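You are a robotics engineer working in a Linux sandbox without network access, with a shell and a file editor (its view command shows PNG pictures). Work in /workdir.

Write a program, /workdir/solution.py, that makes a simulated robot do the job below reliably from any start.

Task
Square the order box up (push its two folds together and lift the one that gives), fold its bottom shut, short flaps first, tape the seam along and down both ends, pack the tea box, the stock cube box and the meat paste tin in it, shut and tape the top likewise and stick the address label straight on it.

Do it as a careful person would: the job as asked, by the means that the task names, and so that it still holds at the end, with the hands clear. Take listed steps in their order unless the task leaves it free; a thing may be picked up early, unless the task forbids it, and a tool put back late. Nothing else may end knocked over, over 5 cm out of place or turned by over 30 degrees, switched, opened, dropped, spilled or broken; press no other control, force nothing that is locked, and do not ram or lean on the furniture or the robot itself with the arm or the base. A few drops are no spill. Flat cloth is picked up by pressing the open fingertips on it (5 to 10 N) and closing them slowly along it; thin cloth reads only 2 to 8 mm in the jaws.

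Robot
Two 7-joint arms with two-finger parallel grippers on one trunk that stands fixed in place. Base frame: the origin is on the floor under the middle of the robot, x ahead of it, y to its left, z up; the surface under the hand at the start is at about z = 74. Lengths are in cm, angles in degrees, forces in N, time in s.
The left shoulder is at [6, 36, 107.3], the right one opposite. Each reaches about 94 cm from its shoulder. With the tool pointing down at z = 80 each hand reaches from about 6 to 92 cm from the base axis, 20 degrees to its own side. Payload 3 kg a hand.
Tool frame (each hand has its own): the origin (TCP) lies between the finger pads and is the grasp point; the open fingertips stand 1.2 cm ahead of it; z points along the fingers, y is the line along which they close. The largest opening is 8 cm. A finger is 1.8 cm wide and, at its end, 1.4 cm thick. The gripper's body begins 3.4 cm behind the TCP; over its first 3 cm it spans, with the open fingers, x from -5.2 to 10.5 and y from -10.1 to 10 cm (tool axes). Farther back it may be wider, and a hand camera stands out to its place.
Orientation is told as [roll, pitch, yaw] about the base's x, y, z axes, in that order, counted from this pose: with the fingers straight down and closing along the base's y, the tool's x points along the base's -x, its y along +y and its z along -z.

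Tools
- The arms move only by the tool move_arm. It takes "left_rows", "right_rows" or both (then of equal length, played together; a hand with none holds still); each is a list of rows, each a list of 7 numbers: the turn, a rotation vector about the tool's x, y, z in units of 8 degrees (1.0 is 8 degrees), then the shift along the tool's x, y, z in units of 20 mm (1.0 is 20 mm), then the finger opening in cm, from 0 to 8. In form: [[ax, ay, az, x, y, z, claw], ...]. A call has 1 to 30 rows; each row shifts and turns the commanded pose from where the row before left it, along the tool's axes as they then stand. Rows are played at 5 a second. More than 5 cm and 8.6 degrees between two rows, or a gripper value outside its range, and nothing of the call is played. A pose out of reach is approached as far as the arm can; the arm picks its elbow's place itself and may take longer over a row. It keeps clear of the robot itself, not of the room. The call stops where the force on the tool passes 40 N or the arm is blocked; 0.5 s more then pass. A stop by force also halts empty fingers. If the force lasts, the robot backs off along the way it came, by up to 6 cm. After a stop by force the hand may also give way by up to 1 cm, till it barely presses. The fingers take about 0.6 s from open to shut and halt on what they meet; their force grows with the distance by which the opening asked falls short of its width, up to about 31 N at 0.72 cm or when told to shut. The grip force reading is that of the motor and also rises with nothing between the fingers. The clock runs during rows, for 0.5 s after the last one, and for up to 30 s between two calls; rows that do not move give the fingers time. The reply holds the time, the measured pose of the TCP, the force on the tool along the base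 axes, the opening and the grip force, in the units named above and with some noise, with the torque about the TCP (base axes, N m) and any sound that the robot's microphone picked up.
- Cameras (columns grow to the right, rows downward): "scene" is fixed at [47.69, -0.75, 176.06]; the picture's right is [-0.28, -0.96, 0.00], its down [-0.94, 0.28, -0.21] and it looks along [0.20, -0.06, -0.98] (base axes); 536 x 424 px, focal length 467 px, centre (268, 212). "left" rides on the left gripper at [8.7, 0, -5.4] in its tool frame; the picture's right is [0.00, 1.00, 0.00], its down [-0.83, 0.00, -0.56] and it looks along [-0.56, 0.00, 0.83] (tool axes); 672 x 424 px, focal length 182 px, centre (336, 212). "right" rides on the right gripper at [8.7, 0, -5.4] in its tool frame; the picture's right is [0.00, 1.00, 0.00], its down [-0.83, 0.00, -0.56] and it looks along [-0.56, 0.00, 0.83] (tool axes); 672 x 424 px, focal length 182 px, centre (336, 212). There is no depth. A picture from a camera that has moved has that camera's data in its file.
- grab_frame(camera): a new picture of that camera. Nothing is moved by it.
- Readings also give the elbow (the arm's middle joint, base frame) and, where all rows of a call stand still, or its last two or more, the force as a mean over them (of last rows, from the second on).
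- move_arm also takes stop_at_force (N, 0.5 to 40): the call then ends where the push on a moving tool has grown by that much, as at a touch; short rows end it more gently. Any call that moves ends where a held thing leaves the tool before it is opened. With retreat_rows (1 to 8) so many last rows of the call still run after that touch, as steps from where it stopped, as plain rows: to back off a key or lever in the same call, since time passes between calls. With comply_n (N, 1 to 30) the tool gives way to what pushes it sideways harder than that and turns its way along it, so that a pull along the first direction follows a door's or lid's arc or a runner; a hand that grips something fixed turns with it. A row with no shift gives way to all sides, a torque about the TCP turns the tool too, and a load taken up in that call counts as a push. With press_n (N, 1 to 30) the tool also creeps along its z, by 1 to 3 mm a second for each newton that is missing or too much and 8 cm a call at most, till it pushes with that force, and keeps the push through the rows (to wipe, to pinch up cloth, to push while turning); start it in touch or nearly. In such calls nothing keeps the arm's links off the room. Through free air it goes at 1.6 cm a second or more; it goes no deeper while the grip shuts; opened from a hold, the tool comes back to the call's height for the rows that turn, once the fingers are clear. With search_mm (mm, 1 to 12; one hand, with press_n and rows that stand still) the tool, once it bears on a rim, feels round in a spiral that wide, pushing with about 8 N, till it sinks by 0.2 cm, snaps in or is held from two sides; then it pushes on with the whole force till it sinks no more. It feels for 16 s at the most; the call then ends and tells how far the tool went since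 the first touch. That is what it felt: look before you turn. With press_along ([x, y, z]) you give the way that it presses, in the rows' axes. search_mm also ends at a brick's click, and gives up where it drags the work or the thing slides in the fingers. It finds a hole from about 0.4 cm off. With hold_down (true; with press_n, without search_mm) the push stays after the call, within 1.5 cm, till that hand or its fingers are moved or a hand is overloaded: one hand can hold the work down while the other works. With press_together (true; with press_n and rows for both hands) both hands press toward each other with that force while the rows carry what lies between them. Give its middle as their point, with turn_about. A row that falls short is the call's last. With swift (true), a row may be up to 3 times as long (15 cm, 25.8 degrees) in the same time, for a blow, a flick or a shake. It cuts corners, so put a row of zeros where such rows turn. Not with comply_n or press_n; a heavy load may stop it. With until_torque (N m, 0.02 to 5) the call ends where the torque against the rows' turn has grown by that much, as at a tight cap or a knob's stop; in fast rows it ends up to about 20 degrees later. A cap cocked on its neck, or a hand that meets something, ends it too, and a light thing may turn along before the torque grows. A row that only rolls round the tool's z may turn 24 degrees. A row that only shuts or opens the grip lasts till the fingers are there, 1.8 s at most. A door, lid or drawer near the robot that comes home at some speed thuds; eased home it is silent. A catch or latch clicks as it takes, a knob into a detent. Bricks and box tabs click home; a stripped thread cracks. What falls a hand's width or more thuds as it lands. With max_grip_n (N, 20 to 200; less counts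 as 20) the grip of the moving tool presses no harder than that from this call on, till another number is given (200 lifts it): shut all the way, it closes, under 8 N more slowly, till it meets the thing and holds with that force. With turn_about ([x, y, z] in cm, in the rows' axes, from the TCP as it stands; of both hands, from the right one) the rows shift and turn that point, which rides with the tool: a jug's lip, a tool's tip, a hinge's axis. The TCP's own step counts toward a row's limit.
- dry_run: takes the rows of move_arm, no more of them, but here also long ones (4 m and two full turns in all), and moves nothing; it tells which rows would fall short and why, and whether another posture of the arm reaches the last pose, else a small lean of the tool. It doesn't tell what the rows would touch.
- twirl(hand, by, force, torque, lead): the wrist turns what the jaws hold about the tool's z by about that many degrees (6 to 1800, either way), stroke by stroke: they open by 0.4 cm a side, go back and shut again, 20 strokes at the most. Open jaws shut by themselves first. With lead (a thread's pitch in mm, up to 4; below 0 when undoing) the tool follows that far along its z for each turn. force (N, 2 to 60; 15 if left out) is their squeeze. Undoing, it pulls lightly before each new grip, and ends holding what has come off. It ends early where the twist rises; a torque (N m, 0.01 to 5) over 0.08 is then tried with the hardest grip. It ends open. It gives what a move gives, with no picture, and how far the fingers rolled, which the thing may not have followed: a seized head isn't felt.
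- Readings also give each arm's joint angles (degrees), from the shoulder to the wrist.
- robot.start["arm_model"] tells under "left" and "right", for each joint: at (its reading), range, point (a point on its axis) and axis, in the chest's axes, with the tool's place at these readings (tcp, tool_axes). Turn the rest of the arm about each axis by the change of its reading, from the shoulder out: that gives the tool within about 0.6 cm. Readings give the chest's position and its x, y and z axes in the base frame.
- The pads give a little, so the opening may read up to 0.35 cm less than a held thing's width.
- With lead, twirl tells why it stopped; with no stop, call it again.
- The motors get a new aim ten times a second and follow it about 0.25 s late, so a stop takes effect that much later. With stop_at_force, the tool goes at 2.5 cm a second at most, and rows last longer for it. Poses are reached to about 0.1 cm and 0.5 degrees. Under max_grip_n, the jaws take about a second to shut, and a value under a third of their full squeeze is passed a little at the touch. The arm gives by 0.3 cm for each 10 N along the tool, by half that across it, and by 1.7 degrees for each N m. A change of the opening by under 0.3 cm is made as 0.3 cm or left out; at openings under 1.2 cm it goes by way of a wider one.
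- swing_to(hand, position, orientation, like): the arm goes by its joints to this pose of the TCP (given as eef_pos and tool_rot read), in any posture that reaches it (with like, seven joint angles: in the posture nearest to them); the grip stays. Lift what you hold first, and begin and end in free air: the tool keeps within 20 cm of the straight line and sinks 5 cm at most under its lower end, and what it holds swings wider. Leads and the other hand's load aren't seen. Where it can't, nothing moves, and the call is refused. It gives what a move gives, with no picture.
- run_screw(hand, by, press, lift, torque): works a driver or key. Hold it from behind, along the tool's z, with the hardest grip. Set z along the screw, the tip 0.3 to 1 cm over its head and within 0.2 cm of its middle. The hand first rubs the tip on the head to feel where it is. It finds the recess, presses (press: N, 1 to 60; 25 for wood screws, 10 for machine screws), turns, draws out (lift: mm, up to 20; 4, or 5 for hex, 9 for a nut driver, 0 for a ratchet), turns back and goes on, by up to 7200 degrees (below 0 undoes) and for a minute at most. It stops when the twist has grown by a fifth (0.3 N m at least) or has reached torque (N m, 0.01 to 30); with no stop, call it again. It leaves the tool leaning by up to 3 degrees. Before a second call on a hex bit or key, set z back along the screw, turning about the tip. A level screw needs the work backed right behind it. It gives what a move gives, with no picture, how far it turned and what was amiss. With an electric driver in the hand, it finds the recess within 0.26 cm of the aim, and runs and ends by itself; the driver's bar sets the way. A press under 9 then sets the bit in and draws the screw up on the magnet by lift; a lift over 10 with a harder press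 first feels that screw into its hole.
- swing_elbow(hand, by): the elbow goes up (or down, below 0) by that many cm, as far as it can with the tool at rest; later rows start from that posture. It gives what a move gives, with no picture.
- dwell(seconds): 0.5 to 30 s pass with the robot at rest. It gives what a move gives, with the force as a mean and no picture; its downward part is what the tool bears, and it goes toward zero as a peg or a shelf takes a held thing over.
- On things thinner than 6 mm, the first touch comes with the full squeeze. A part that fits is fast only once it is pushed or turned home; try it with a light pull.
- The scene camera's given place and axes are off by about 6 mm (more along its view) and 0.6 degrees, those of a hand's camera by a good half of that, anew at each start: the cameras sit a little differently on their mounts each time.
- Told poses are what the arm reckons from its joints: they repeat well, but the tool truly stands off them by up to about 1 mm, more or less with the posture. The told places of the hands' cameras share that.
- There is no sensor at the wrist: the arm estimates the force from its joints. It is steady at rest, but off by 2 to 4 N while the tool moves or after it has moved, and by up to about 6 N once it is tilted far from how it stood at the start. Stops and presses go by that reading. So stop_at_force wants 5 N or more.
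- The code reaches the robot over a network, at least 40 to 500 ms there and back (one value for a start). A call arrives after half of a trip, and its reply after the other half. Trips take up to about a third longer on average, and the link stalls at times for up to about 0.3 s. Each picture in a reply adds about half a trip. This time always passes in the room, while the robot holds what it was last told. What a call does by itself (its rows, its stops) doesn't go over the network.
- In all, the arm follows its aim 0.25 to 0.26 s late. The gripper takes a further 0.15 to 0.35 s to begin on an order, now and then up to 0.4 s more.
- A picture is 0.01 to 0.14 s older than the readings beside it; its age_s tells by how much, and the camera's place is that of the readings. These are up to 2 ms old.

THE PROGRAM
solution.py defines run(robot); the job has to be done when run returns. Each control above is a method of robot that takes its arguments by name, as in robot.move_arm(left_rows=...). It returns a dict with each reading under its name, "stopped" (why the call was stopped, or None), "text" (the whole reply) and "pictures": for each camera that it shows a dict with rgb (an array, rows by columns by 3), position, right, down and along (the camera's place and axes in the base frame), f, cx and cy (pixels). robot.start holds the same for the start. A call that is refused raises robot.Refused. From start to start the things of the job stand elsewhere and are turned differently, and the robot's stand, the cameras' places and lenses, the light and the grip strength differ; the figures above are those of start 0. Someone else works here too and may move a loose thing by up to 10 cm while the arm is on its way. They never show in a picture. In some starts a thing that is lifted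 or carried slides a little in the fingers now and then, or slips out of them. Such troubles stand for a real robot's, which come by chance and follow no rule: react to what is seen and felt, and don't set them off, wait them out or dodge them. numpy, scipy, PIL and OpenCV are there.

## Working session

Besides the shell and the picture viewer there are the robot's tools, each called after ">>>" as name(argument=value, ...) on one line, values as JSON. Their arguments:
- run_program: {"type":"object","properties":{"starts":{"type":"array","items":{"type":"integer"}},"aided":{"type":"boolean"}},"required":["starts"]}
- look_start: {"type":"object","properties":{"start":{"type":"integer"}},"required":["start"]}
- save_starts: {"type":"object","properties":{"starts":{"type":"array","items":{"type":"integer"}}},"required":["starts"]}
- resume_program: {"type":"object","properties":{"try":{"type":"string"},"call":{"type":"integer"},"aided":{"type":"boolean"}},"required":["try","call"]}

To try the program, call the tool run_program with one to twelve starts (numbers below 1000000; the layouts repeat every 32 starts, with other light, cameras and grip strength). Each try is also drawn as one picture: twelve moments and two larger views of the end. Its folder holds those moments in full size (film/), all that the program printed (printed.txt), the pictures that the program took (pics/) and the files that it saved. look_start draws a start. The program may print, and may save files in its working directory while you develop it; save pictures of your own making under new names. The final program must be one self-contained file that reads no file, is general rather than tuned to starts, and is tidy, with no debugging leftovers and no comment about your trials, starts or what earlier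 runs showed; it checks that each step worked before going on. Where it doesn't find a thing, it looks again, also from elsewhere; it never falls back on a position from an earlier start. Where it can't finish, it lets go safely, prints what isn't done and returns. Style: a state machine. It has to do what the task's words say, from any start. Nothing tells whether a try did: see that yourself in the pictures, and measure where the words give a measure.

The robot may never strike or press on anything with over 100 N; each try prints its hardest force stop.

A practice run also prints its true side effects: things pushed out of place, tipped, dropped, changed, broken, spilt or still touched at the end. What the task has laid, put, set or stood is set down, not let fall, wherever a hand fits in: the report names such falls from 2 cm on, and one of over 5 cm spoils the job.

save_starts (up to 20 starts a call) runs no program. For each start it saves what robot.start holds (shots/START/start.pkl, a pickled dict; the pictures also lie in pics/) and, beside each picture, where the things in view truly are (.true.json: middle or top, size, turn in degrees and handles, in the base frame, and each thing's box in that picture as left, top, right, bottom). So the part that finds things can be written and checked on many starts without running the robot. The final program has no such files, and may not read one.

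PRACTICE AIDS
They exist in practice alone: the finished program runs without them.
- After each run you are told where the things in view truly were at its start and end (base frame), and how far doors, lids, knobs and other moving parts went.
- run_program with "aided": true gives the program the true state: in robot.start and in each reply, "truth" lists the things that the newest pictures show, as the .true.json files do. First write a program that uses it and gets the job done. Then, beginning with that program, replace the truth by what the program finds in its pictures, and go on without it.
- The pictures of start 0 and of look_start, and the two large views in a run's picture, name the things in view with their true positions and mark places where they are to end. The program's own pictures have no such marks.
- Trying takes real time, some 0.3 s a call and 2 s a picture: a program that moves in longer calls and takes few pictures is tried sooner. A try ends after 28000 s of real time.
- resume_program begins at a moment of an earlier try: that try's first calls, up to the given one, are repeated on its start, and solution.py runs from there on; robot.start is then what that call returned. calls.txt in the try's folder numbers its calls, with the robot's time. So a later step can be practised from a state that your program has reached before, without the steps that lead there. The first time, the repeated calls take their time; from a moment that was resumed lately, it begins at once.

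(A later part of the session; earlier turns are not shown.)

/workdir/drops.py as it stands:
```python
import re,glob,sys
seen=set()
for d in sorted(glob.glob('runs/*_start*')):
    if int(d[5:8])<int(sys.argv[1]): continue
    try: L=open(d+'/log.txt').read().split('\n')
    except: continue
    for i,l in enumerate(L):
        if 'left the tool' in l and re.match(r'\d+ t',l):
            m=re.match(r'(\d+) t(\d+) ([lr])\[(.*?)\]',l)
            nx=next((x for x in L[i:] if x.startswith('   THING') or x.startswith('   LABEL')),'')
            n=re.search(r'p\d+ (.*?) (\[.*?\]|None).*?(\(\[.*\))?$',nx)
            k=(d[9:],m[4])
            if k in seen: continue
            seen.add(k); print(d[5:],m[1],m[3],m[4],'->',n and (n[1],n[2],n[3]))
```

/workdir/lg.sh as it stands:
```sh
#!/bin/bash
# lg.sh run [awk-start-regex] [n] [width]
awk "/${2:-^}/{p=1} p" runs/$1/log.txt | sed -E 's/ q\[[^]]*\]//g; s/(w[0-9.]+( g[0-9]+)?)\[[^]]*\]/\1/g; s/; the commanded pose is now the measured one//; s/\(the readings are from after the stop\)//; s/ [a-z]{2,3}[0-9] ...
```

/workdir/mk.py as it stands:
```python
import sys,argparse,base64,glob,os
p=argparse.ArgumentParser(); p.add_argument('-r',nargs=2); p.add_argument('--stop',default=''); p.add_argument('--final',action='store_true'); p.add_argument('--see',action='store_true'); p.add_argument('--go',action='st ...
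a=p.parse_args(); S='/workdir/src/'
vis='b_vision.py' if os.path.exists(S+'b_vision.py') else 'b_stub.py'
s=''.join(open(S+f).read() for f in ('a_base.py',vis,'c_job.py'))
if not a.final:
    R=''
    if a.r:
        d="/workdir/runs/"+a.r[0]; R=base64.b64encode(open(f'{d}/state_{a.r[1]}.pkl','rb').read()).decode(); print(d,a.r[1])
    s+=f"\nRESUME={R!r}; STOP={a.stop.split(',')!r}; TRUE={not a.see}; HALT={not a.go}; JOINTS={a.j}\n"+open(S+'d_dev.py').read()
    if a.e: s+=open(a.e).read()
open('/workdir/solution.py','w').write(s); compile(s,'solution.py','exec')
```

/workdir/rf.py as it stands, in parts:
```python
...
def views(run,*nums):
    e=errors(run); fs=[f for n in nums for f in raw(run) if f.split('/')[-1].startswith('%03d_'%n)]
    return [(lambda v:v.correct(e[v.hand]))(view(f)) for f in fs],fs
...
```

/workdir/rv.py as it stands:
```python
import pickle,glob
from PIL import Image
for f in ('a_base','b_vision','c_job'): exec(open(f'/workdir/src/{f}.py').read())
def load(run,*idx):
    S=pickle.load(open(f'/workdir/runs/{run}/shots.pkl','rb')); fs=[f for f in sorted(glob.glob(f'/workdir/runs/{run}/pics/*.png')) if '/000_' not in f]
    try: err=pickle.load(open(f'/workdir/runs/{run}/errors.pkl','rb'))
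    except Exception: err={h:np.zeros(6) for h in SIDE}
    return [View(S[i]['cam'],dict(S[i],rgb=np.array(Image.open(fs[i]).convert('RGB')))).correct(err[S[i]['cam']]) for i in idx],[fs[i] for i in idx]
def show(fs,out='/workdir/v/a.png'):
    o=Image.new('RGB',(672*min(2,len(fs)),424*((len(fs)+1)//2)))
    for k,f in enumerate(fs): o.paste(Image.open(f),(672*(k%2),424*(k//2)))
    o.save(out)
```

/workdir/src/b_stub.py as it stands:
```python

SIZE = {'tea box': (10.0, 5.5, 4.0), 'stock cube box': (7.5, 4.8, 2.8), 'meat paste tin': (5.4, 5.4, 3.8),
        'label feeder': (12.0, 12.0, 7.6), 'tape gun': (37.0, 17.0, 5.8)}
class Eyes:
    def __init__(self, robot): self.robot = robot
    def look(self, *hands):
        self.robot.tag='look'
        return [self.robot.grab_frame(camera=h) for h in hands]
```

```bash
cd /workdir; ./lg.sh 111_start204 "^" 50 190
```

```text
Spot(x=56.4, y=-20.6, yaw=4.3, fallen=False) Spot(x=np.float64(56.4), y=np.float64(-20.6), yaw=4.3, fallen=False)
1 t65 l[55.4,-7.1,1.5] F[-1,5,5] w4.00 r[57.7,-37.9,18.4] F[1,-4,8] w4.00  
2 t68 l[55.0,-2.8,4.5] F[0,0,0] w4.00 r[58.0,-41.2,21.1] F[-2,0,-1] w4.00  
3 t69 l[55.0,-2.7,18.5] F[0,0,-1] w4.00 r[58.2,-44.2,23.1] F[-2,-1,-1] w4.00  
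4 t70 l[55.0,-2.7,26.1] F[0,2,-1] w4.00 r[58.1,-44.2,26.0] F[-3,-3,0] w4.00  
== stand_on_end call 4 t70
5 t74 l[49.0,-5.2,39.0] F[0,2,0] w8.00 r[49.0,-49.1,39.0] F[-2,-2,0] w8.00  
   things tea[0.91,1.0]err[-0.0,0.0,1.0] meat[0.0,1.0]err[0.0,-0.0,-0.0] stock[0.0,0.92]err[-0.1,-0.0,-3.1] tape[1.0,0.93]err[-0.1,-0.1,0.3] MOVED 3.1 label[0.72,0.36]
   BOX p0 lying -> lying[57.1,-26.8,4.9] [0.8,0.87][0.37,0.05][0.38,0.1] err[-0.0,-0.0,0.9] ([56.8, -22.7, 74.2], -86.0, 0)
8 t79 l[54.8,-10.3,28.6] F[-1,0,1] w4.50 r[57.9,-46.6,28.4] F[-3,-4,-2] w4.50  
9 t82 l[54.9,-11.3,10.3] F[-2,0,0] w4.50 r[57.7,-45.6,10.2] F[-2,-1,0] w4.50  
10 t85 l[55.0,-13.3,11.4] F[-3,6,-2] w4.50 r[57.3,-40.6,11.5] F[1,-8,-1] w4.53  
11 t86 l[55.2,-13.3,11.8] F[-3,9,-2] w4.50 r[57.3,-40.6,11.8] F[-1,-12,-3] w4.50  
12 t87 l[55.2,-13.3,11.7] F[-3,9,-2] w4.50 r[57.3,-40.6,11.8] F[-1,-12,-4] w4.50  
13 t88 l[55.2,-13.3,12.9] F[-2,10,-3] w4.50 r[57.3,-40.6,13.0] F[0,-10,-4] w4.50  
14 t89 l[55.2,-13.3,12.9] F[-2,10,-4] w4.50 r[57.4,-40.6,13.0] F[-1,-10,-4] w4.50  
15 t90 l[55.3,-13.3,12.8] F[-2,12,-4] w4.50 r[57.4,-40.6,13.0] F[-1,-11,-3] w4.50  
16 t94 l[65.9,1.0,21.2] F[-2,10,-3] w4.50 r[65.6,-26.3,21.7] F[-3,-13,-3] w4.50  
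17 t96 l[65.9,1.0,17.1] F[-2,9,0] w4.50 r[65.6,-26.3,17.6] F[-4,-11,0] w4.50  
18 t99 l[65.8,3.1,14.1] F[0,0,-2] w4.50 r[65.5,-28.4,14.5] F[-2,-2,-2] w4.50  
19 t101 l[66.0,9.2,33.2] F[0,0,-1] w4.50 r[65.6,-34.4,33.7] F[-3,-1,-3] w4.50  
== fold_short_flaps call 19 t101
20 t106 l[48.9,9.4,38.9] F[-1,2,0] w8.00 r[49.0,-34.7,38.9] F[-2,-2,-2] w8.00  
   things tea[1.0,0.73]err[-0.0,0.0,0.2] meat[1.0,1.0]err[-0.1,0.1,0.0] stock[0.27,0.9]err[-0.0,0.0,0.3] tape[0.66,0.98]err[0.0,-0.0,0.3] label[0.89,0.22]err[0.2,0.2,-89.9]
   BOX p2 open -> open[63.4,-12.4,-91.4] [0.77,0.95][0.13,0.2][0.75,0.85] err[-0.1,0.1,0.0] ([54.6, -12.1, 87.6], -91.0, 90)
23 t111 l[64.4,6.0,32.8] F[0,1,-1] w8.00 r[63.5,-30.9,32.7] F[-1,0,-2] w8.00  
24 t114 l[64.4,6.1,27.7] F[0,1,-1] w8.00 r[63.5,-31.0,27.7] F[-1,-3,0] w8.00  
25 t119 l[64.3,-1.4,17.9] F[0,-2,2] w8.00 r[63.8,-23.5,17.9] F[-2,3,3] w8.00  
26 t120 l[64.3,-0.8,17.4] F[0,-3,2] w8.00 r[63.8,-24.1,17.3] F[-2,4,2] w8.00  
27 t121 l[64.4,-0.3,17.0] F[-2,-2,2] w8.00 r[63.8,-24.5,16.9] F[-1,3,3] w8.00  
28 t122 l[64.4,0.2,16.5] F[0,-4,1] w8.00 r[63.8,-25.1,16.5] F[-1,4,4] w8.00  
29 t123 l[64.3,0.8,16.2] F[0,-4,0] w8.00 r[63.8,-25.6,16.1] F[0,2,-2] w8.00  
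30 t124 l[64.4,1.4,15.9] F[0,-4,-1] w8.00 r[63.7,-26.4,15.8] F[-2,5,1] w8.00  
31 t127 l[64.4,1.4,15.9] F[0,-4,-1] w8.00 r[63.7,-26.4,15.8] F[-2,4,0] w8.00  
32 t130 l[64.3,0.6,21.3] F[0,-1,-1] w8.00 r[63.7,-25.4,21.2] F[-1,1,-2] w8.00  
33 t131 l[64.3,0.5,32.9] F[2,2,-2] w8.00 r[63.7,-25.4,32.9] F[-2,-3,-2] w8.00  
== fold_long_flaps call 33 t131
END ([54.8, -11.6, 87.6], -94.0, 90)
```

```bash
cd /workdir
cat runs/106_start159/printed.txt; grep -n "^==\|SETBACK\|THING.*tape gun\|left the tool" runs/106_start159/log.txt | cut -c1-200 | tail -42; python drops.py 88 | tail -50 | cut -c1-200
```

```text
tidy_gun: the jaws missed the tape gun
tidy_gun: there is no room to take the tape gun
tidy_gun: there is no room to take the tape gun
tidy_gun: there is no room to take the tape gun
tidy_gun: there is no room to take the tape gun
tidy_gun: there is no room to take the tape gun
tidy_gun: there is no room to take the tape gun
tidy_gun: the tape gun is not to be seen
tidy_gun: the tape gun is not to be seen
Not done: put the tape gun back
469:SETBACK there is no room to take the tape gun
473:== tidy_gun call 493 t955
475:   THING p136 tape gun None [0.0,0.6][0.0,0.5]  ([73.2, 3.1, 82.7], 72.0, 90)
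477:   THING p138 tape gun None [0.0,0.42][0.37,0.15]  ([73.2, 3.1, 82.7], 72.0, 90)
479:   THING p140 tape gun None [0.57,0.05][0.58,0.02]  ([73.2, 3.1, 82.7], 72.0, 90)
481:   THING p142 tape gun None [0.62,0.0][0.43,0.51]  ([73.2, 3.1, 82.7], 72.0, 90)
483:   THING p144 tape gun None [0.54,0.0][0.52,0.0]  ([73.2, 3.1, 82.7], 72.0, 90)
485:   THING p146 tape gun [86.7,10.4,175.7,1.0] [0.64,0.0][0.0,0.71] err[9.9,-10.5,-76.3] ([73.2, 3.1, 82.7], 72.0, 90)
486:SETBACK there is no room to take the tape gun
490:== tidy_gun call 514 t990
492:   THING p148 tape gun None [0.0,0.59][0.0,0.52]  ([73.2, 3.1, 82.7], 72.0, 90)
494:   THING p150 tape gun None [0.0,0.42][0.34,0.16]  ([73.2, 3.1, 82.7], 72.0, 90)
496:   THING p152 tape gun None [0.56,0.06][0.57,0.03]  ([73.2, 3.1, 82.7], 72.0, 90)
498:   THING p154 tape gun None [0.63,0.0][0.48,0.52]  ([73.2, 3.1, 82.7], 72.0, 90)
500:   THING p156 tape gun None [0.6,0.0][0.52,0.0]  ([73.2, 3.1, 82.7], 72.0, 90)
502:   THING p158 tape gun [86.6,10.2,175.0,1.0] [0.66,0.0][0.0,0.72] err[9.8,-10.5,-77.0] ([73.2, 3.1, 82.7], 72.0, 90)
503:SETBACK there is no room to take the tape gun
507:== tidy_gun call 535 t1026
509:   THING p160 tape gun None [0.0,0.56][0.0,0.5]  ([73.2, 3.1, 82.7], 72.0, 90)
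511:   THING p162 tape gun None [0.0,0.4][0.36,0.12]  ([73.2, 3.1, 82.7], 72.0, 90)
513:   THING p164 tape gun [86.6,10.3,175.7,1.0] [0.56,0.06][0.0,0.74] err[9.8,-10.5,-76.3] ([73.2, 3.1, 82.7], 72.0, 90)
514:SETBACK there is no room to take the tape gun
518:== tidy_gun call 547 t1042
520:   THING p166 tape gun None [0.0,0.58][0.0,0.5]  ([73.2, 3.1, 82.7], 72.0, 90)
522:   THING p168 tape gun None [0.0,0.42][0.0,0.38]  ([73.2, 3.1, 82.7], 72.0, 90)
524:   THING p170 tape gun None [0.58,0.05][0.58,0.03]  ([73.2, 3.1, 82.7], 72.0, 90)
526:   THING p172 tape gun None [0.64,0.0][0.39,0.52]  ([73.2, 3.1, 82.7], 72.0, 90)
528:   THING p174 tape gun None [0.6,0.0][0.51,0.0]  ([73.2, 3.1, 82.7], 72.0, 90)
530:   THING p176 tape gun None [0.65,0.0][0.66,0.02]  ([73.2, 3.1, 82.7], 72.0, 90)
531:SETBACK the tape gun is not to be seen
535:== tidy_gun call 568 t1078
537:   THING p178 tape gun None [0.0,0.56][0.0,0.56]  ([73.2, 3.1, 82.7], 72.0, 90)
539:   THING p180 tape gun None [0.0,0.42][0.0,0.42]  ([73.2, 3.1, 82.7], 72.0, 90)
541:   THING p182 tape gun None [0.0,0.66][0.61,0.02]  ([73.2, 3.1, 82.7], 72.0, 90)
543:   THING p184 tape gun None [0.63,0.0][0.41,0.52]  ([73.2, 3.1, 82.7], 72.0, 90)
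545:   THING p186 tape gun None [0.6,0.0][0.51,0.0]  ([73.2, 3.1, 82.7], 72.0, 90)
547:   THING p188 tape gun None [0.64,0.0][0.63,0.01]  ([73.2, 3.1, 82.7], 72.0, 90)
548:SETBACK the tape gun is not to be seen
552:== tidy_gun call 589 t1114
553:== take_label call 589 t1114
567:== lay_label call 603 t1140
582:== smooth_label call 617 t1170
088_start33 206 r 76.1,-22.9,25.4 -> ('stock cube box', '[76.9,-25.7,103.6]', '([77.3, -25.7, 75.4], -74.0, 0)')
088_start33 370 r 68.6,-40.3,24.9 -> ('tape gun', 'None', '([64.4, -39.9, 76.9], -67.0, 0)')
088_start45 118 r 69.0,-42.5,17.1 -> ('tape gun', '[66.7,-44.7,42.7,1.0]', '([69.9, -44.8, 76.7], 47.0, 176)')
088_start62 219 r 50.6,-36.5,11.2 -> ('meat paste tin', '[50.2,-38.9,-0.0]', '([50.3, -39.0, 75.9], -93.0, 0)')
088_start62 259 l 52.7,31.0,25.1 -> ('tea box', '[53.7,33.1,24.2]', '([53.7, 33.0, 76.0], 24.0, 0)')
088_start63 302 r 83.9,-27.5,11.4 -> ('meat paste tin', '[84.4,-27.0,0.0]', '([84.7, -27.0, 75.9], 82.0, 0)')
091_start64 224 r 58.6,-39.6,21.1 -> ('meat paste tin', '[59.4,-38.0,-0.0]', '([59.4, -38.1, 75.9], 176.0, 0)')
091_start64 386 r 63.8,-47.3,25.5 -> ('tape gun', 'None', '([76.9, -22.5, 76.7], 21.0, 176)')
091_start70 244 l 57.6,22.9,25.9 -> ('tea box', 'None', '([56.8, 26.3, 76.0], -43.0, 0)')
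091_start78 242 r 67.9,-23.7,11.3 -> ('meat paste tin', '[68.4,-23.9,-0.0]', '([68.5, -23.9, 75.9], -114.0, 0)')
091_start79 122 r 73.8,-47.5,21.0 -> ('tape gun', '[61.7,-59.0,-21.9]', '([65.3, -58.8, 76.9], -22.0, 0)')
091_start85 120 r 69.0,-47.4,20.6 -> ('tape gun', '[63.8,-52.3,75.2,1.0]', '([66.4, -50.7, 76.7], 78.0, 176)')
091_start85 148 l 69.1,29.3,45.7 -> ('tape gun', 'None', '([51.4, 22.0, 76.7], 35.0, 174)')
097_start105 113 r 67.6,-41.8,12.2 -> ('tape gun', '[66.4,-43.4,-2.2]', '([69.7, -41.7, 76.9], -2.0, 0)')
097_start116 117 r 81.0,-16.7,34.1 -> ('tape gun', 'None', '([91.1, -19.3, 76.9], 97.0, 0)')
097_start122 264 l 60.9,5.1,25.8 -> ('tea box', 'None', '([60.1, 8.5, 76.0], 162.0, 0)')
097_start122 384 r 63.9,-47.7,12.8 -> ('tape gun', '[62.7,-49.2,5.9]', '([65.7, -47.1, 76.9], 6.0, 0)')
100_start133 230 r 80.8,-27.6,9.8 -> ('stock cube box', '[78.6,-28.4,22.2]', '([78.9, -28.4, 75.4], 27.0, 0)')
100_start133 380 r 78.4,-47.9,11.0 -> ('tape gun', '[77.9,-48.1,-3.3]', '([81.4, -46.5, 76.9], -3.0, 0)')
100_start138 290 l 56.7,15.2,25.1 -> ('tea box', '[55.4,18.2,79.4]', '([55.4, 18.1, 76.0], -100.0, 0)')
103_start141 374 r 62.8,-39.4,25.7 -> ('tape gun', '[79.6,-32.5,-100.0,1.0]', '([76.7, -34.5, 76.7], -106.0, 176)')
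103_start150 241 r 73.4,-30.5,25.3 -> ('meat paste tin', '[76.4,-38.9,0.0]', '([76.3, -38.9, 75.9], -54.0, 180)')
103_start151 120 r 64.9,-65.8,15.2 -> ('tape gun', '[63.1,-69.3,4.9]', '([66.0, -67.1, 76.9], 5.0, 0)')
103_start151 294 l 52.5,9.1,11.6 -> ('tea box', '[52.8,9.2,148.9]', '([52.7, 9.1, 76.0], -31.0, 0)')
103_start151 317 l 52.6,9.4,11.7 -> ('tea box', '[52.9,9.3,148.5]', '([52.8, 9.2, 76.0], -31.0, 0)')
106_start152 238 r 47.2,-32.4,24.6 -> ('meat paste tin', '[48.0,-30.9,0.0]', '([48.1, -31.0, 75.9], -88.0, 0)')
106_start152 284 l 56.1,17.4,25.7 -> ('tea box', '[55.7,20.9,-20.0]', '([55.8, 20.7, 76.0], 159.0, 0)')
106_start158 247 l 55.3,32.7,11.8 -> ('tea box', '[55.9,32.5,22.3]', '([55.8, 32.4, 76.0], 22.0, 0)')
106_start159 441 l 66.5,9.7,43.5 -> ('tape gun', 'None', '([73.2, 3.1, 82.7], 72.0, 90)')
106_start176 394 r 65.1,-51.0,24.0 -> ('tape gun', 'None', '([40.5, -28.0, 99.2], -14.0, 90)')
106_start176 443 r 63.2,-50.1,24.2 -> ('tape gun', 'None', '([53.1, -49.1, 76.9], -62.0, 0)')
110_start202 18 r 61.6,-35.9,11.3 -> ('meat paste tin', '[61.6,-35.8,85.0,1.0]', '([61.4, -35.5, 76.7], -85.0, 90)')
```

View /workdir/runs/106_start159/film.png

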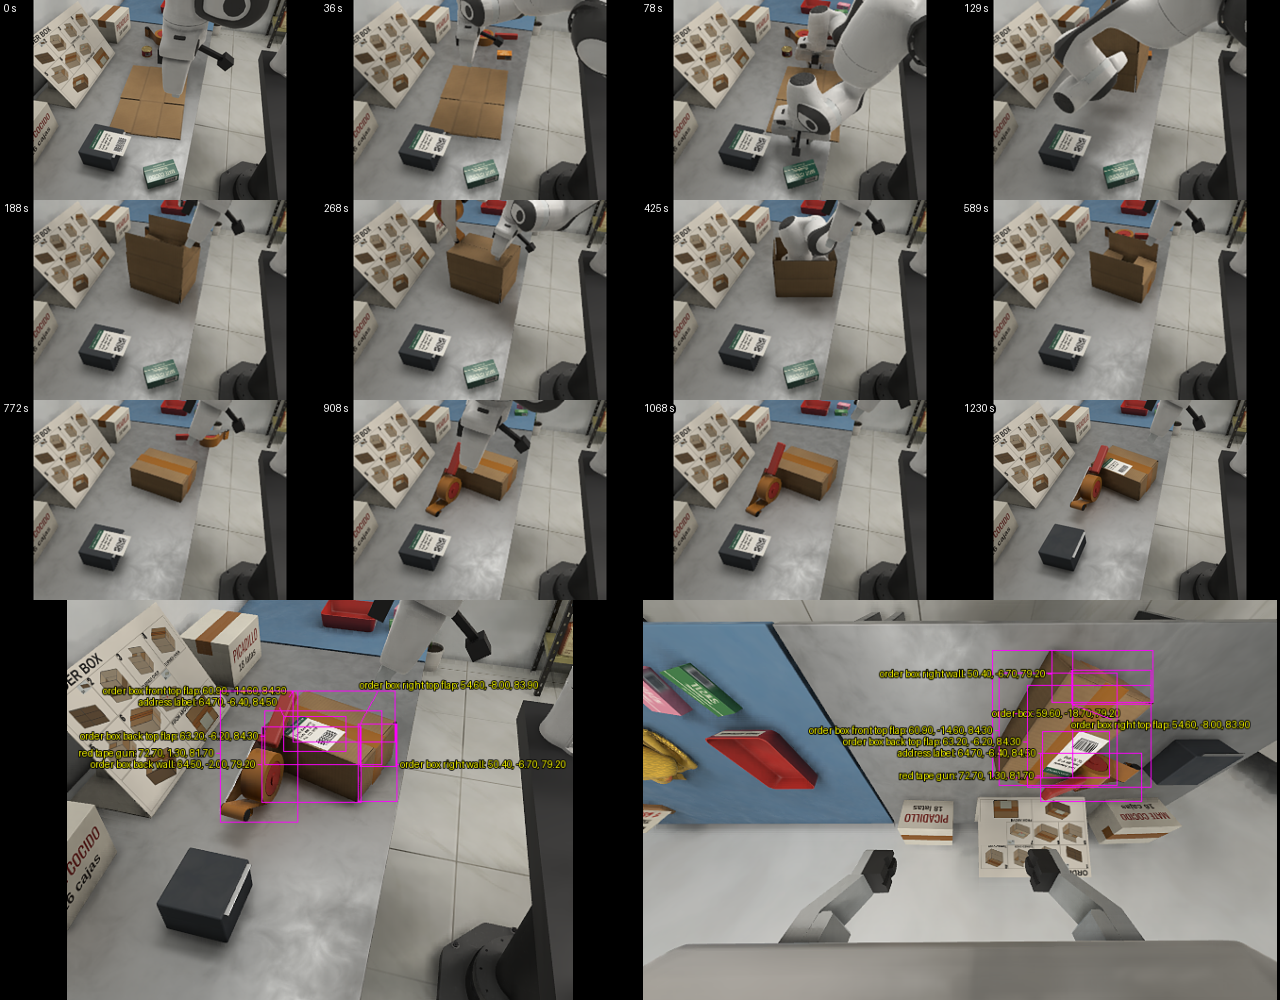

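```bash
cd /workdir; python mk.py --go --see -j
```

```text
(no output)
```

>>> run_program(starts=[212,213,214,215,216,217,218,219,220,221,222,223], aided=true)

```text
start 212: the program ran to its end; ended at 866 s after 441 calls; force stops 0; side effects: none; picture: runs/112_start212/film.png
truly, at the start (base frame, cm): order box middle [66.1, -11.3, 74.2], turned -80.0 degrees; tea box middle [58.2, 12.9, 76.0], turned 69.0 degrees; order box inside top [61.7, -12.1, 82.8], turned -80.0 degrees; stock cube box middle [57.3, -46.6, 75.4], turned -10.0 degrees; meat paste tin middle [49.5, -31.1, 75.9], turned 5.0 degrees; address label middle [77.5, 19.0, 81.5], turned -105.0 degrees; label feeder middle [80.1, 18.3, 77.7], turned -105.0 degrees; order box left top flap middle [74.4, -6.3, 74.9], turned to 0.0 degrees (shut 90.0, open 0.0); order box back bottom flap middle [59.7, -29.6, 75.2], turned to 0.0 degrees (shut 90.0, open 0.0); order box left wall middle [65.5, -7.9, 74.9], turned to 2.0 degrees (shut 90.0, open 0.0); order box right bottom flap middle [60.7, -33.0, 74.5], turned to -0.0 degrees (shut 90.0, open 0.0); order box front top flap middle [75.3, -9.7, 74.2], turned to 0.0 degrees (shut 90.0, open 0.0); order box left bottom flap middle [56.6, -9.4, 74.9], turned to 0.0 degrees (shut 90.0, open 0.0); order box front bottom flap middle [56.8, -12.9, 74.2], turned to 0.0 degrees (shut 90.0, open 0.0); order box back wall middle [69.0, -28.1, 75.2], turned to 178.0 degrees (shut 90.0, open 0.0); order box right wall middle [69.6, -31.5, 74.5], turned to 2.0 degrees (shut 90.0, open 0.0)
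truly, at the end (base frame, cm): order box middle [60.1, -16.7, 79.2], turned 167.0 degrees; address label middle [63.4, -4.0, 84.5], turned -103.0 degrees; order box front top flap middle [61.1, -12.4, 84.3], turned to 90.2 degrees (shut 90.0, open 0.0); order box right top flap middle [54.1, -6.3, 83.8], turned to 91.2 degrees (shut 90.0, open 0.0); order box back top flap middle [62.3, -3.8, 84.3], turned to 90.3 degrees (shut 90.0, open 0.0); order box right wall middle [49.8, -5.5, 79.2], turned to 87.8 degrees (shut 90.0, open 0.0); order box back wall middle [63.3, 0.4, 79.2], turned to 92.2 degrees (shut 90.0, open 0.0); order box left top flap middle [69.4, -10.0, 83.6], turned to 93.8 degrees (shut 90.0, open 0.0)
truly, parts that move: order box left top flap turns from 90 (shut) to 0 (open) degrees: 0 at the start, 0 to 161.7 on the way, 93.8 at the end; order box back bottom flap turns from 90 (shut) to 0 (open) degrees: 0 at the start, 0 to 90.4 on the way, 90 at the end; order box left wall turns from 90 (shut) to 0 (open) degrees: 2 at the start, 2 to 132.3 on the way, 87.8 at the end; order box right bottom flap turns from 90 (shut) to 0 (open) degrees: -0 at the start, -0 to 163.3 on the way, 89.7 at the end; order box front top flap turns from 90 (shut) to 0 (open) degrees: 0 at the start, -1.1 to 90.4 on the way, 90.2 at the end; order box left bottom flap turns from 90 (shut) to 0 (open) degrees: 0 at the start, 0 to 159.4 on the way, 89.7 at the end; order box front bottom flap turns from 90 (shut) to 0 (open) degrees: 0 at the start, 0 to 90.3 on the way, 90 at the end; order box back wall turns from 90 (shut) to 0 (open) degrees: 178 at the start, 47.7 to 178 on the way, 92.2 at the end
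The order is packed, taped and labelled.

start 213: the program ran to its end; ended at 915 s after 500 calls; force stops 0; side effects: none; picture: runs/112_start213/film.png
truly, at the start (base frame, cm): order box middle [68.5, 4.5, 74.2], turned -90.0 degrees; tea box middle [59.8, 36.5, 76.0], turned -26.0 degrees; order box inside top [64.0, 4.5, 82.8], turned -90.0 degrees; stock cube box middle [64.4, -29.2, 75.4], turned 14.0 degrees; meat paste tin middle [53.5, -30.8, 75.9], turned 51.0 degrees; address label middle [74.5, 33.0, 81.5], turned -90.0 degrees; order box right bottom flap middle [59.5, -16.0, 74.5], turned to -0.0 degrees (shut 90.0, open 0.0); order box back bottom flap middle [59.1, -12.5, 75.2], turned to 0.0 degrees (shut 90.0, open 0.0); order box back wall middle [68.5, -12.5, 75.2], turned to 178.0 degrees (shut 90.0, open 0.0); label feeder middle [77.1, 33.0, 77.7], turned -90.0 degrees; red tape gun middle [71.9, -45.1, 76.9], turned 10.0 degrees; order box back top flap middle [77.9, -12.5, 75.2], turned to 0.0 degrees (shut 90.0, open 0.0); order box left bottom flap middle [59.5, 8.0, 74.9], turned to 0.0 degrees (shut 90.0, open 0.0); order box left wall middle [68.5, 8.0, 74.9], turned to 2.0 degrees (shut 90.0, open 0.0); order box front bottom flap middle [59.1, 4.5, 74.2], turned to 0.0 degrees (shut 90.0, open 0.0); order box left top flap middle [77.5, 8.0, 74.9], turned to 0.0 degrees (shut 90.0, open 0.0)
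truly, at the end (base frame, cm): order box middle [60.4, -16.8, 79.2], turned 167.0 degrees; address label middle [63.8, -4.2, 84.5], turned -104.0 degrees; order box front top flap middle [61.4, -12.6, 84.3], turned to 90.1 degrees (shut 90.0, open 0.0); order box right top flap middle [54.6, -6.4, 83.9], turned to 90.0 degrees (shut 90.0, open 0.0); order box back top flap middle [63.0, -4.0, 84.3], turned to 90.2 degrees (shut 90.0, open 0.0); order box right wall middle [50.3, -5.5, 79.2], turned to 88.8 degrees (shut 90.0, open 0.0); order box back wall middle [64.0, 0.2, 79.2], turned to 91.2 degrees (shut 90.0, open 0.0)
truly, parts that move: order box right bottom flap turns from 90 (shut) to 0 (open) degrees: -0 at the start, -0 to 161.9 on the way, 89.7 at the end; order box back bottom flap turns from 90 (shut) to 0 (open) degrees: 0 at the start, 0 to 90.4 on the way, 90 at the end; order box back wall turns from 90 (shut) to 0 (open) degrees: 178 at the start, 46.6 to 178 on the way, 91.2 at the end; order box back top flap turns from 90 (shut) to 0 (open) degrees: 0 at the start, 0 to 90.3 on the way, 90.2 at the end; order box left bottom flap turns from 90 (shut) to 0 (open) degrees: 0 at the start, 0 to 163.5 on the way, 89.7 at the end; order box left wall turns from 90 (shut) to 0 (open) degrees: 2 at the start, 2 to 133.4 on the way, 88.8 at the end; order box front bottom flap turns from 90 (shut) to 0 (open) degrees: 0 at the start, -0.2 to 90.4 on the way, 90 at the end; order box left top flap turns from 90 (shut) to 0 (open) degrees: 0 at the start, 0 to 171.2 on the way, 98.3 at the end
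pack: the jaws missed the tea box
The order is packed, taped and labelled.

start 214: the program ran to its end; ended at 869 s after 487 calls; force stops 0; side effects: none; picture: runs/112_start214/film.png
truly, at the start (base frame, cm): order box middle [64.9, -0.5, 74.2], turned -84.0 degrees; tea box middle [77.6, 18.7, 76.0], turned -174.0 degrees; order box inside top [60.5, -1.0, 82.8], turned -84.0 degrees; stock cube box middle [62.9, -37.6, 75.4], turned 0.0 degrees; meat paste tin middle [79.0, -36.0, 75.9], turned 77.0 degrees; address label middle [66.9, 31.7, 81.5], turned -61.0 degrees; order box back bottom flap middle [57.4, -18.4, 75.2], turned to 0.0 degrees (shut 90.0, open 0.0); label feeder middle [69.2, 32.9, 77.7], turned -61.0 degrees; order box back wall middle [66.8, -17.3, 75.2], turned to 178.0 degrees (shut 90.0, open 0.0); order box front bottom flap middle [55.6, -1.5, 74.2], turned to 0.0 degrees (shut 90.0, open 0.0); order box left bottom flap middle [55.6, 2.0, 74.9], turned to 0.0 degrees (shut 90.0, open 0.0); order box left wall middle [64.5, 3.0, 74.9], turned to 2.0 degrees (shut 90.0, open 0.0); order box back top flap middle [76.1, -16.3, 75.2], turned to 0.0 degrees (shut 90.0, open 0.0); order box left top flap middle [73.4, 4.0, 74.9], turned to 0.0 degrees (shut 90.0, open 0.0); order box front top flap middle [74.2, 0.6, 74.2], turned to 0.0 degrees (shut 90.0, open 0.0); red tape gun middle [68.1, -52.8, 76.9], turned 19.0 degrees
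truly, at the end (base frame, cm): order box middle [60.7, -17.1, 79.2], turned 166.0 degrees; address label middle [64.3, -4.4, 84.5], turned -104.0 degrees; order box right top flap middle [55.0, -6.6, 83.9], turned to 90.0 degrees (shut 90.0, open 0.0); order box front top flap middle [61.7, -12.9, 84.3], turned to 90.2 degrees (shut 90.0, open 0.0); order box back top flap middle [63.4, -4.3, 84.3], turned to 90.2 degrees (shut 90.0, open 0.0); order box right wall middle [50.8, -5.7, 79.2], turned to 88.6 degrees (shut 90.0, open 0.0); order box back wall middle [64.5, -0.1, 79.2], turned to 91.4 degrees (shut 90.0, open 0.0); order box left top flap middle [70.3, -10.6, 83.3], turned to 98.9 degrees (shut 90.0, open 0.0)
truly, parts that move: order box back bottom flap turns from 90 (shut) to 0 (open) degrees: 0 at the start, -0.4 to 90.3 on the way, 90 at the end; order box back wall turns from 90 (shut) to 0 (open) degrees: 178 at the start, 47.3 to 178 on the way, 91.4 at the end; order box front bottom flap turns from 90 (shut) to 0 (open) degrees: 0 at the start, -0.3 to 90.4 on the way, 90 at the end; order box left bottom flap turns from 90 (shut) to 0 (open) degrees: 0 at the start, 0 to 159.2 on the way, 89.7 at the end; order box left wall turns from 90 (shut) to 0 (open) degrees: 2 at the start, 2 to 132.7 on the way, 88.6 at the end; order box back top flap turns from 90 (shut) to 0 (open) degrees: 0 at the start, -0.1 to 90.3 on the way, 90.2 at the end; order box left top flap turns from 90 (shut) to 0 (open) degrees: 0 at the start, 0 to 172 on the way, 98.9 at the end; order box front top flap turns from 90 (shut) to 0 (open) degrees: 0 at the start, -1.2 to 90.4 on the way, 90.2 at the end
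The order is packed, taped and labelled.

start 215: the program ran to its end; ended at 903 s after 475 calls; force stops 0; side effects: none; picture: runs/112_start215/film.png
truly, at the start (base frame, cm): order box middle [66.3, -11.2, 74.2], turned -83.0 degrees; tea box middle [52.8, 8.9, 76.0], turned -30.0 degrees; order box inside top [61.9, -11.7, 82.8], turned -83.0 degrees; stock cube box middle [72.9, -45.7, 75.4], turned -82.0 degrees; meat paste tin middle [58.6, -48.6, 75.9], turned 9.0 degrees; address label middle [73.1, 10.4, 81.5], turned -57.0 degrees; order box back bottom flap middle [59.0, -29.2, 75.2], turned to 0.0 degrees (shut 90.0, open 0.0); order box right bottom flap middle [59.9, -32.6, 74.5], turned to -0.0 degrees (shut 90.0, open 0.0); label feeder middle [75.3, 11.8, 77.7], turned -57.0 degrees; order box back wall middle [68.4, -28.0, 75.2], turned to 178.0 degrees (shut 90.0, open 0.0); order box right wall middle [68.8, -31.5, 74.5], turned to 2.0 degrees (shut 90.0, open 0.0); order box right top flap middle [77.7, -30.4, 74.5], turned to -0.0 degrees (shut 90.0, open 0.0); order box back top flap middle [77.7, -26.9, 75.2], turned to 0.0 degrees (shut 90.0, open 0.0); order box front bottom flap middle [57.0, -12.3, 74.2], turned to 0.0 degrees (shut 90.0, open 0.0); order box left wall middle [65.9, -7.7, 74.9], turned to 2.0 degrees (shut 90.0, open 0.0); order box left top flap middle [74.8, -6.6, 74.9], turned to 0.0 degrees (shut 90.0, open 0.0)
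truly, at the end (base frame, cm): order box middle [62.3, -26.3, 79.2], turned 171.0 degrees; address label middle [64.5, -13.3, 84.5], turned -99.0 degrees; order box right top flap middle [55.5, -16.4, 83.6], turned to 94.1 degrees (shut 90.0, open 0.0); order box back top flap middle [63.6, -13.3, 84.3], turned to 90.3 degrees (shut 90.0, open 0.0); order box front top flap middle [63.0, -22.1, 84.3], turned to 90.2 degrees (shut 90.0, open 0.0); order box right wall middle [51.3, -15.9, 79.2], turned to 87.8 degrees (shut 90.0, open 0.0); order box back wall middle [64.3, -9.1, 79.2], turned to 92.2 degrees (shut 90.0, open 0.0); order box left top flap middle [71.1, -19.0, 83.6], turned to 94.0 degrees (shut 90.0, open 0.0); label feeder middle [75.3, 11.8, 77.7], turned -57.0 degrees
truly, parts that move: order box back bottom flap turns from 90 (shut) to 0 (open) degrees: 0 at the start, 0 to 90.4 on the way, 90 at the end; order box right bottom flap turns from 90 (shut) to 0 (open) degrees: -0 at the start, -0 to 162.6 on the way, 89.7 at the end; order box back wall turns from 90 (shut) to 0 (open) degrees: 178 at the start, 48.4 to 178 on the way, 92.2 at the end; order box right wall turns from 90 (shut) to 0 (open) degrees: 2 at the start, 2 to 131.6 on the way, 87.8 at the end; order box right top flap turns from 90 (shut) to 0 (open) degrees: -0 at the start, -0 to 161.9 on the way, 94.1 at the end; order box back top flap turns from 90 (shut) to 0 (open) degrees: 0 at the start, 0 to 90.4 on the way, 90.3 at the end; order box front bottom flap turns from 90 (shut) to 0 (open) degrees: 0 at the start, 0 to 90.4 on the way, 90 at the end; order box left wall turns from 90 (shut) to 0 (open) degrees: 2 at the start, 2 to 131.6 on the way, 87.8 at the end
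The order is packed, taped and labelled.

start 216: the program ran to its end; ended at 812 s after 455 calls; force stops 0; side effects: none; picture: runs/112_start216/film.png
truly, at the start (base frame, cm): order box middle [60.3, 5.5, 74.2], turned -78.0 degrees; tea box middle [53.5, 31.1, 76.0], turned 177.0 degrees; order box inside top [56.0, 4.6, 82.8], turned -78.0 degrees; stock cube box middle [59.9, -29.7, 75.4], turned -154.0 degrees; meat paste tin middle [50.8, -31.9, 75.9], turned -87.0 degrees; address label middle [67.9, 33.7, 81.5], turned -73.0 degrees; order box left bottom flap middle [50.8, 7.2, 74.9], turned to 0.0 degrees (shut 90.0, open 0.0); order box left wall middle [59.6, 9.0, 74.9], turned to 2.0 degrees (shut 90.0, open 0.0); order box back wall middle [63.7, -11.1, 75.2], turned to 178.0 degrees (shut 90.0, open 0.0); order box back bottom flap middle [54.5, -13.0, 75.2], turned to 0.0 degrees (shut 90.0, open 0.0); label feeder middle [70.4, 34.5, 77.7], turned -73.0 degrees; order box front bottom flap middle [51.1, 3.7, 74.2], turned to 0.0 degrees (shut 90.0, open 0.0); order box back top flap middle [72.9, -9.2, 75.2], turned to 0.0 degrees (shut 90.0, open 0.0); order box left top flap middle [68.5, 10.8, 74.9], turned to 0.0 degrees (shut 90.0, open 0.0); order box front top flap middle [69.5, 7.4, 74.2], turned to 0.0 degrees (shut 90.0, open 0.0); red tape gun middle [70.0, -49.1, 76.9], turned 26.0 degrees
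truly, at the end (base frame, cm): order box middle [59.3, -16.5, 79.2], turned 170.0 degrees; address label middle [61.9, -3.6, 84.5], turned -101.0 degrees; order box front top flap middle [60.0, -12.2, 84.3], turned to 90.2 degrees (shut 90.0, open 0.0); order box right top flap middle [52.8, -6.3, 83.9], turned to 90.3 degrees (shut 90.0, open 0.0); order box back top flap middle [60.9, -3.5, 84.3], turned to 90.2 degrees (shut 90.0, open 0.0); order box back wall middle [61.7, 0.8, 79.2], turned to 92.2 degrees (shut 90.0, open 0.0); order box right wall middle [48.5, -5.7, 79.2], turned to 87.8 degrees (shut 90.0, open 0.0)
truly, parts that move: order box left bottom flap turns from 90 (shut) to 0 (open) degrees: 0 at the start, 0 to 158.7 on the way, 89.7 at the end; order box left wall turns from 90 (shut) to 0 (open) degrees: 2 at the start, 2 to 132.4 on the way, 87.8 at the end; order box back wall turns from 90 (shut) to 0 (open) degrees: 178 at the start, 47.6 to 178 on the way, 92.2 at the end; order box back bottom flap turns from 90 (shut) to 0 (open) degrees: 0 at the start, 0 to 90.4 on the way, 90 at the end; order box front bottom flap turns from 90 (shut) to 0 (open) degrees: 0 at the start, -0.4 to 90.4 on the way, 90 at the end; order box back top flap turns from 90 (shut) to 0 (open) degrees: 0 at the start, 0 to 90.3 on the way, 90.2 at the end; order box left top flap turns from 90 (shut) to 0 (open) degrees: 0 at the start, 0 to 158.3 on the way, 91.3 at the end; order box front top flap turns from 90 (shut) to 0 (open) degrees: 0 at the start, -1 to 90.3 on the way, 90.2 at the end
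fold_short_flaps: the short flaps jammed
The order is packed, taped and labelled.

start 217: the program ran to its end; ended at 1021 s after 564 calls; force stops 0; side effects: none; picture: runs/112_start217/film.png
truly, at the start (base frame, cm): order box middle [63.5, -5.5, 74.2], turned -90.0 degrees; tea box middle [66.8, 11.3, 76.0], turned 17.0 degrees; order box inside top [59.0, -5.5, 82.8], turned -90.0 degrees; stock cube box middle [72.1, -38.8, 75.4], turned 161.0 degrees; meat paste tin middle [54.5, -42.5, 75.9], turned -90.0 degrees; address label middle [69.5, 23.0, 81.5], turned -90.0 degrees; order box back bottom flap middle [54.1, -22.5, 75.2], turned to 0.0 degrees (shut 90.0, open 0.0); order box right bottom flap middle [54.5, -26.0, 74.5], turned to -0.0 degrees (shut 90.0, open 0.0); label feeder middle [72.1, 23.0, 77.7], turned -90.0 degrees; order box right wall middle [63.5, -26.0, 74.5], turned to 2.0 degrees (shut 90.0, open 0.0); order box back wall middle [63.5, -22.5, 75.2], turned to 178.0 degrees (shut 90.0, open 0.0); order box right top flap middle [72.5, -26.0, 74.5], turned to -0.0 degrees (shut 90.0, open 0.0); order box back top flap middle [72.9, -22.5, 75.2], turned to 0.0 degrees (shut 90.0, open 0.0); order box front bottom flap middle [54.1, -5.5, 74.2], turned to 0.0 degrees (shut 90.0, open 0.0); order box left bottom flap middle [54.5, -2.0, 74.9], turned to 0.0 degrees (shut 90.0, open 0.0); order box left wall middle [63.5, -2.0, 74.9], turned to 2.0 degrees (shut 90.0, open 0.0)
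truly, at the end (base frame, cm): order box middle [60.9, -16.5, 79.2], turned 167.0 degrees; address label middle [64.0, -3.9, 84.5], turned -104.0 degrees; order box front top flap middle [61.8, -12.3, 84.3], turned to 90.1 degrees (shut 90.0, open 0.0); order box right top flap middle [54.9, -6.2, 83.9], turned to 90.0 degrees (shut 90.0, open 0.0); order box back top flap middle [63.3, -3.7, 84.3], turned to 90.3 degrees (shut 90.0, open 0.0); order box right wall middle [50.7, -5.3, 79.2], turned to 88.6 degrees (shut 90.0, open 0.0); order box back wall middle [64.2, 0.5, 79.2], turned to 91.4 degrees (shut 90.0, open 0.0); order box left top flap middle [70.3, -9.8, 83.3], turned to 98.0 degrees (shut 90.0, open 0.0); label feeder middle [72.1, 23.0, 77.7], turned -90.0 degrees
truly, parts that move: order box back bottom flap turns from 90 (shut) to 0 (open) degrees: 0 at the start, -1.5 to 90.5 on the way, 90 at the end; order box right bottom flap turns from 90 (shut) to 0 (open) degrees: -0 at the start, -0 to 159.7 on the way, 89.7 at the end; order box right wall turns from 90 (shut) to 0 (open) degrees: 2 at the start, 2 to 131.8 on the way, 88.6 at the end; order box back wall turns from 90 (shut) to 0 (open) degrees: 178 at the start, 48.2 to 178 on the way, 91.4 at the end; order box right top flap turns from 90 (shut) to 0 (open) degrees: -0 at the start, -0 to 137.3 on the way, 90 at the end; order box back top flap turns from 90 (shut) to 0 (open) degrees: 0 at the start, -0.6 to 90.3 on the way, 90.3 at the end; order box front bottom flap turns from 90 (shut) to 0 (open) degrees: 0 at the start, -1.5 to 90.4 on the way, 90 at the end; order box left bottom flap turns from 90 (shut) to 0 (open) degrees: 0 at the start, 0 to 163.4 on the way, 89.7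 at the end
pack: the stock cube box slipped from the jaws
The order is packed, taped and labelled.

start 218: the program ran to its end; ended at 883 s after 469 calls; force stops 0; side effects: none; picture: runs/112_start218/film.png
truly, at the start (base frame, cm): tea box middle [56.4, 26.5, 76.0], turned -145.0 degrees; order box inside top [59.0, 4.5, 82.8], turned -90.0 degrees; stock cube box middle [66.0, -31.5, 75.4], turned -4.0 degrees; meat paste tin middle [56.0, -29.0, 75.9], turned -40.0 degrees; address label middle [69.5, 33.0, 81.5], turned -90.0 degrees; order box back wall middle [63.5, -12.5, 75.2], turned to 178.0 degrees (shut 90.0, open 0.0); order box right wall middle [63.5, -16.0, 74.5], turned to 2.0 degrees (shut 90.0, open 0.0); order box back bottom flap middle [54.1, -12.5, 75.2], turned to 0.0 degrees (shut 90.0, open 0.0); order box right bottom flap middle [54.5, -16.0, 74.5], turned to -0.0 degrees (shut 90.0, open 0.0); order box right top flap middle [72.5, -16.0, 74.5], turned to -0.0 degrees (shut 90.0, open 0.0); order box back top flap middle [72.9, -12.5, 75.2], turned to 0.0 degrees (shut 90.0, open 0.0); order box left bottom flap middle [54.5, 8.0, 74.9], turned to 0.0 degrees (shut 90.0, open 0.0); label feeder middle [72.1, 33.0, 77.7], turned -90.0 degrees; order box left wall middle [63.5, 8.0, 74.9], turned to 2.0 degrees (shut 90.0, open 0.0); order box front bottom flap middle [54.1, 4.5, 74.2], turned to 0.0 degrees (shut 90.0, open 0.0); red tape gun middle [66.9, -45.1, 76.9], turned 10.0 degrees
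truly, at the end (base frame, cm): order box middle [59.4, -15.7, 79.2], turned 171.0 degrees; address label middle [61.6, -2.8, 84.5], turned -99.0 degrees; order box back top flap middle [60.7, -2.7, 84.3], turned to 90.3 degrees (shut 90.0, open 0.0); order box right top flap middle [52.6, -5.8, 83.8], turned to 91.1 degrees (shut 90.0, open 0.0); order box front top flap middle [60.1, -11.5, 84.3], turned to 90.2 degrees (shut 90.0, open 0.0); order box back wall middle [61.4, 1.5, 79.2], turned to 92.3 degrees (shut 90.0, open 0.0); order box right wall middle [48.4, -5.3, 79.2], turned to 87.7 degrees (shut 90.0, open 0.0); order box left top flap middle [68.2, -8.4, 83.7], turned to 93.0 degrees (shut 90.0, open 0.0); red tape gun middle [66.9, -45.4, 76.9], turned 9.0 degrees
truly, parts that move: order box back wall turns from 90 (shut) to 0 (open) degrees: 178 at the start, 47.7 to 178 on the way, 92.3 at the end; order box right wall turns from 90 (shut) to 0 (open) degrees: 2 at the start, 2 to 132.3 on the way, 87.7 at the end; order box back bottom flap turns from 90 (shut) to 0 (open) degrees: 0 at the start, 0 to 90.4 on the way, 90 at the end; order box right bottom flap turns from 90 (shut) to 0 (open) degrees: -0 at the start, -0 to 165.1 on the way, 89.7 at the end; order box right top flap turns from 90 (shut) to 0 (open) degrees: -0 at the start, -0 to 157.8 on the way, 91.1 at the end; order box back top flap turns from 90 (shut) to 0 (open) degrees: 0 at the start, -0.3 to 90.3 on the way, 90.3 at the end; order box left bottom flap turns from 90 (shut) to 0 (open) degrees: 0 at the start, 0 to 156.6 on the way, 89.7 at the end; order box left wall turns from 90 (shut) to 0 (open) degrees: 2 at the start, 2 to 132.3 on the way, 87.7 at the end
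The order is packed, taped and labelled.

start 219: the program ran to its end; ended at 870 s after 466 calls; force stops 0; side effects: none; picture: runs/112_start219/film.png
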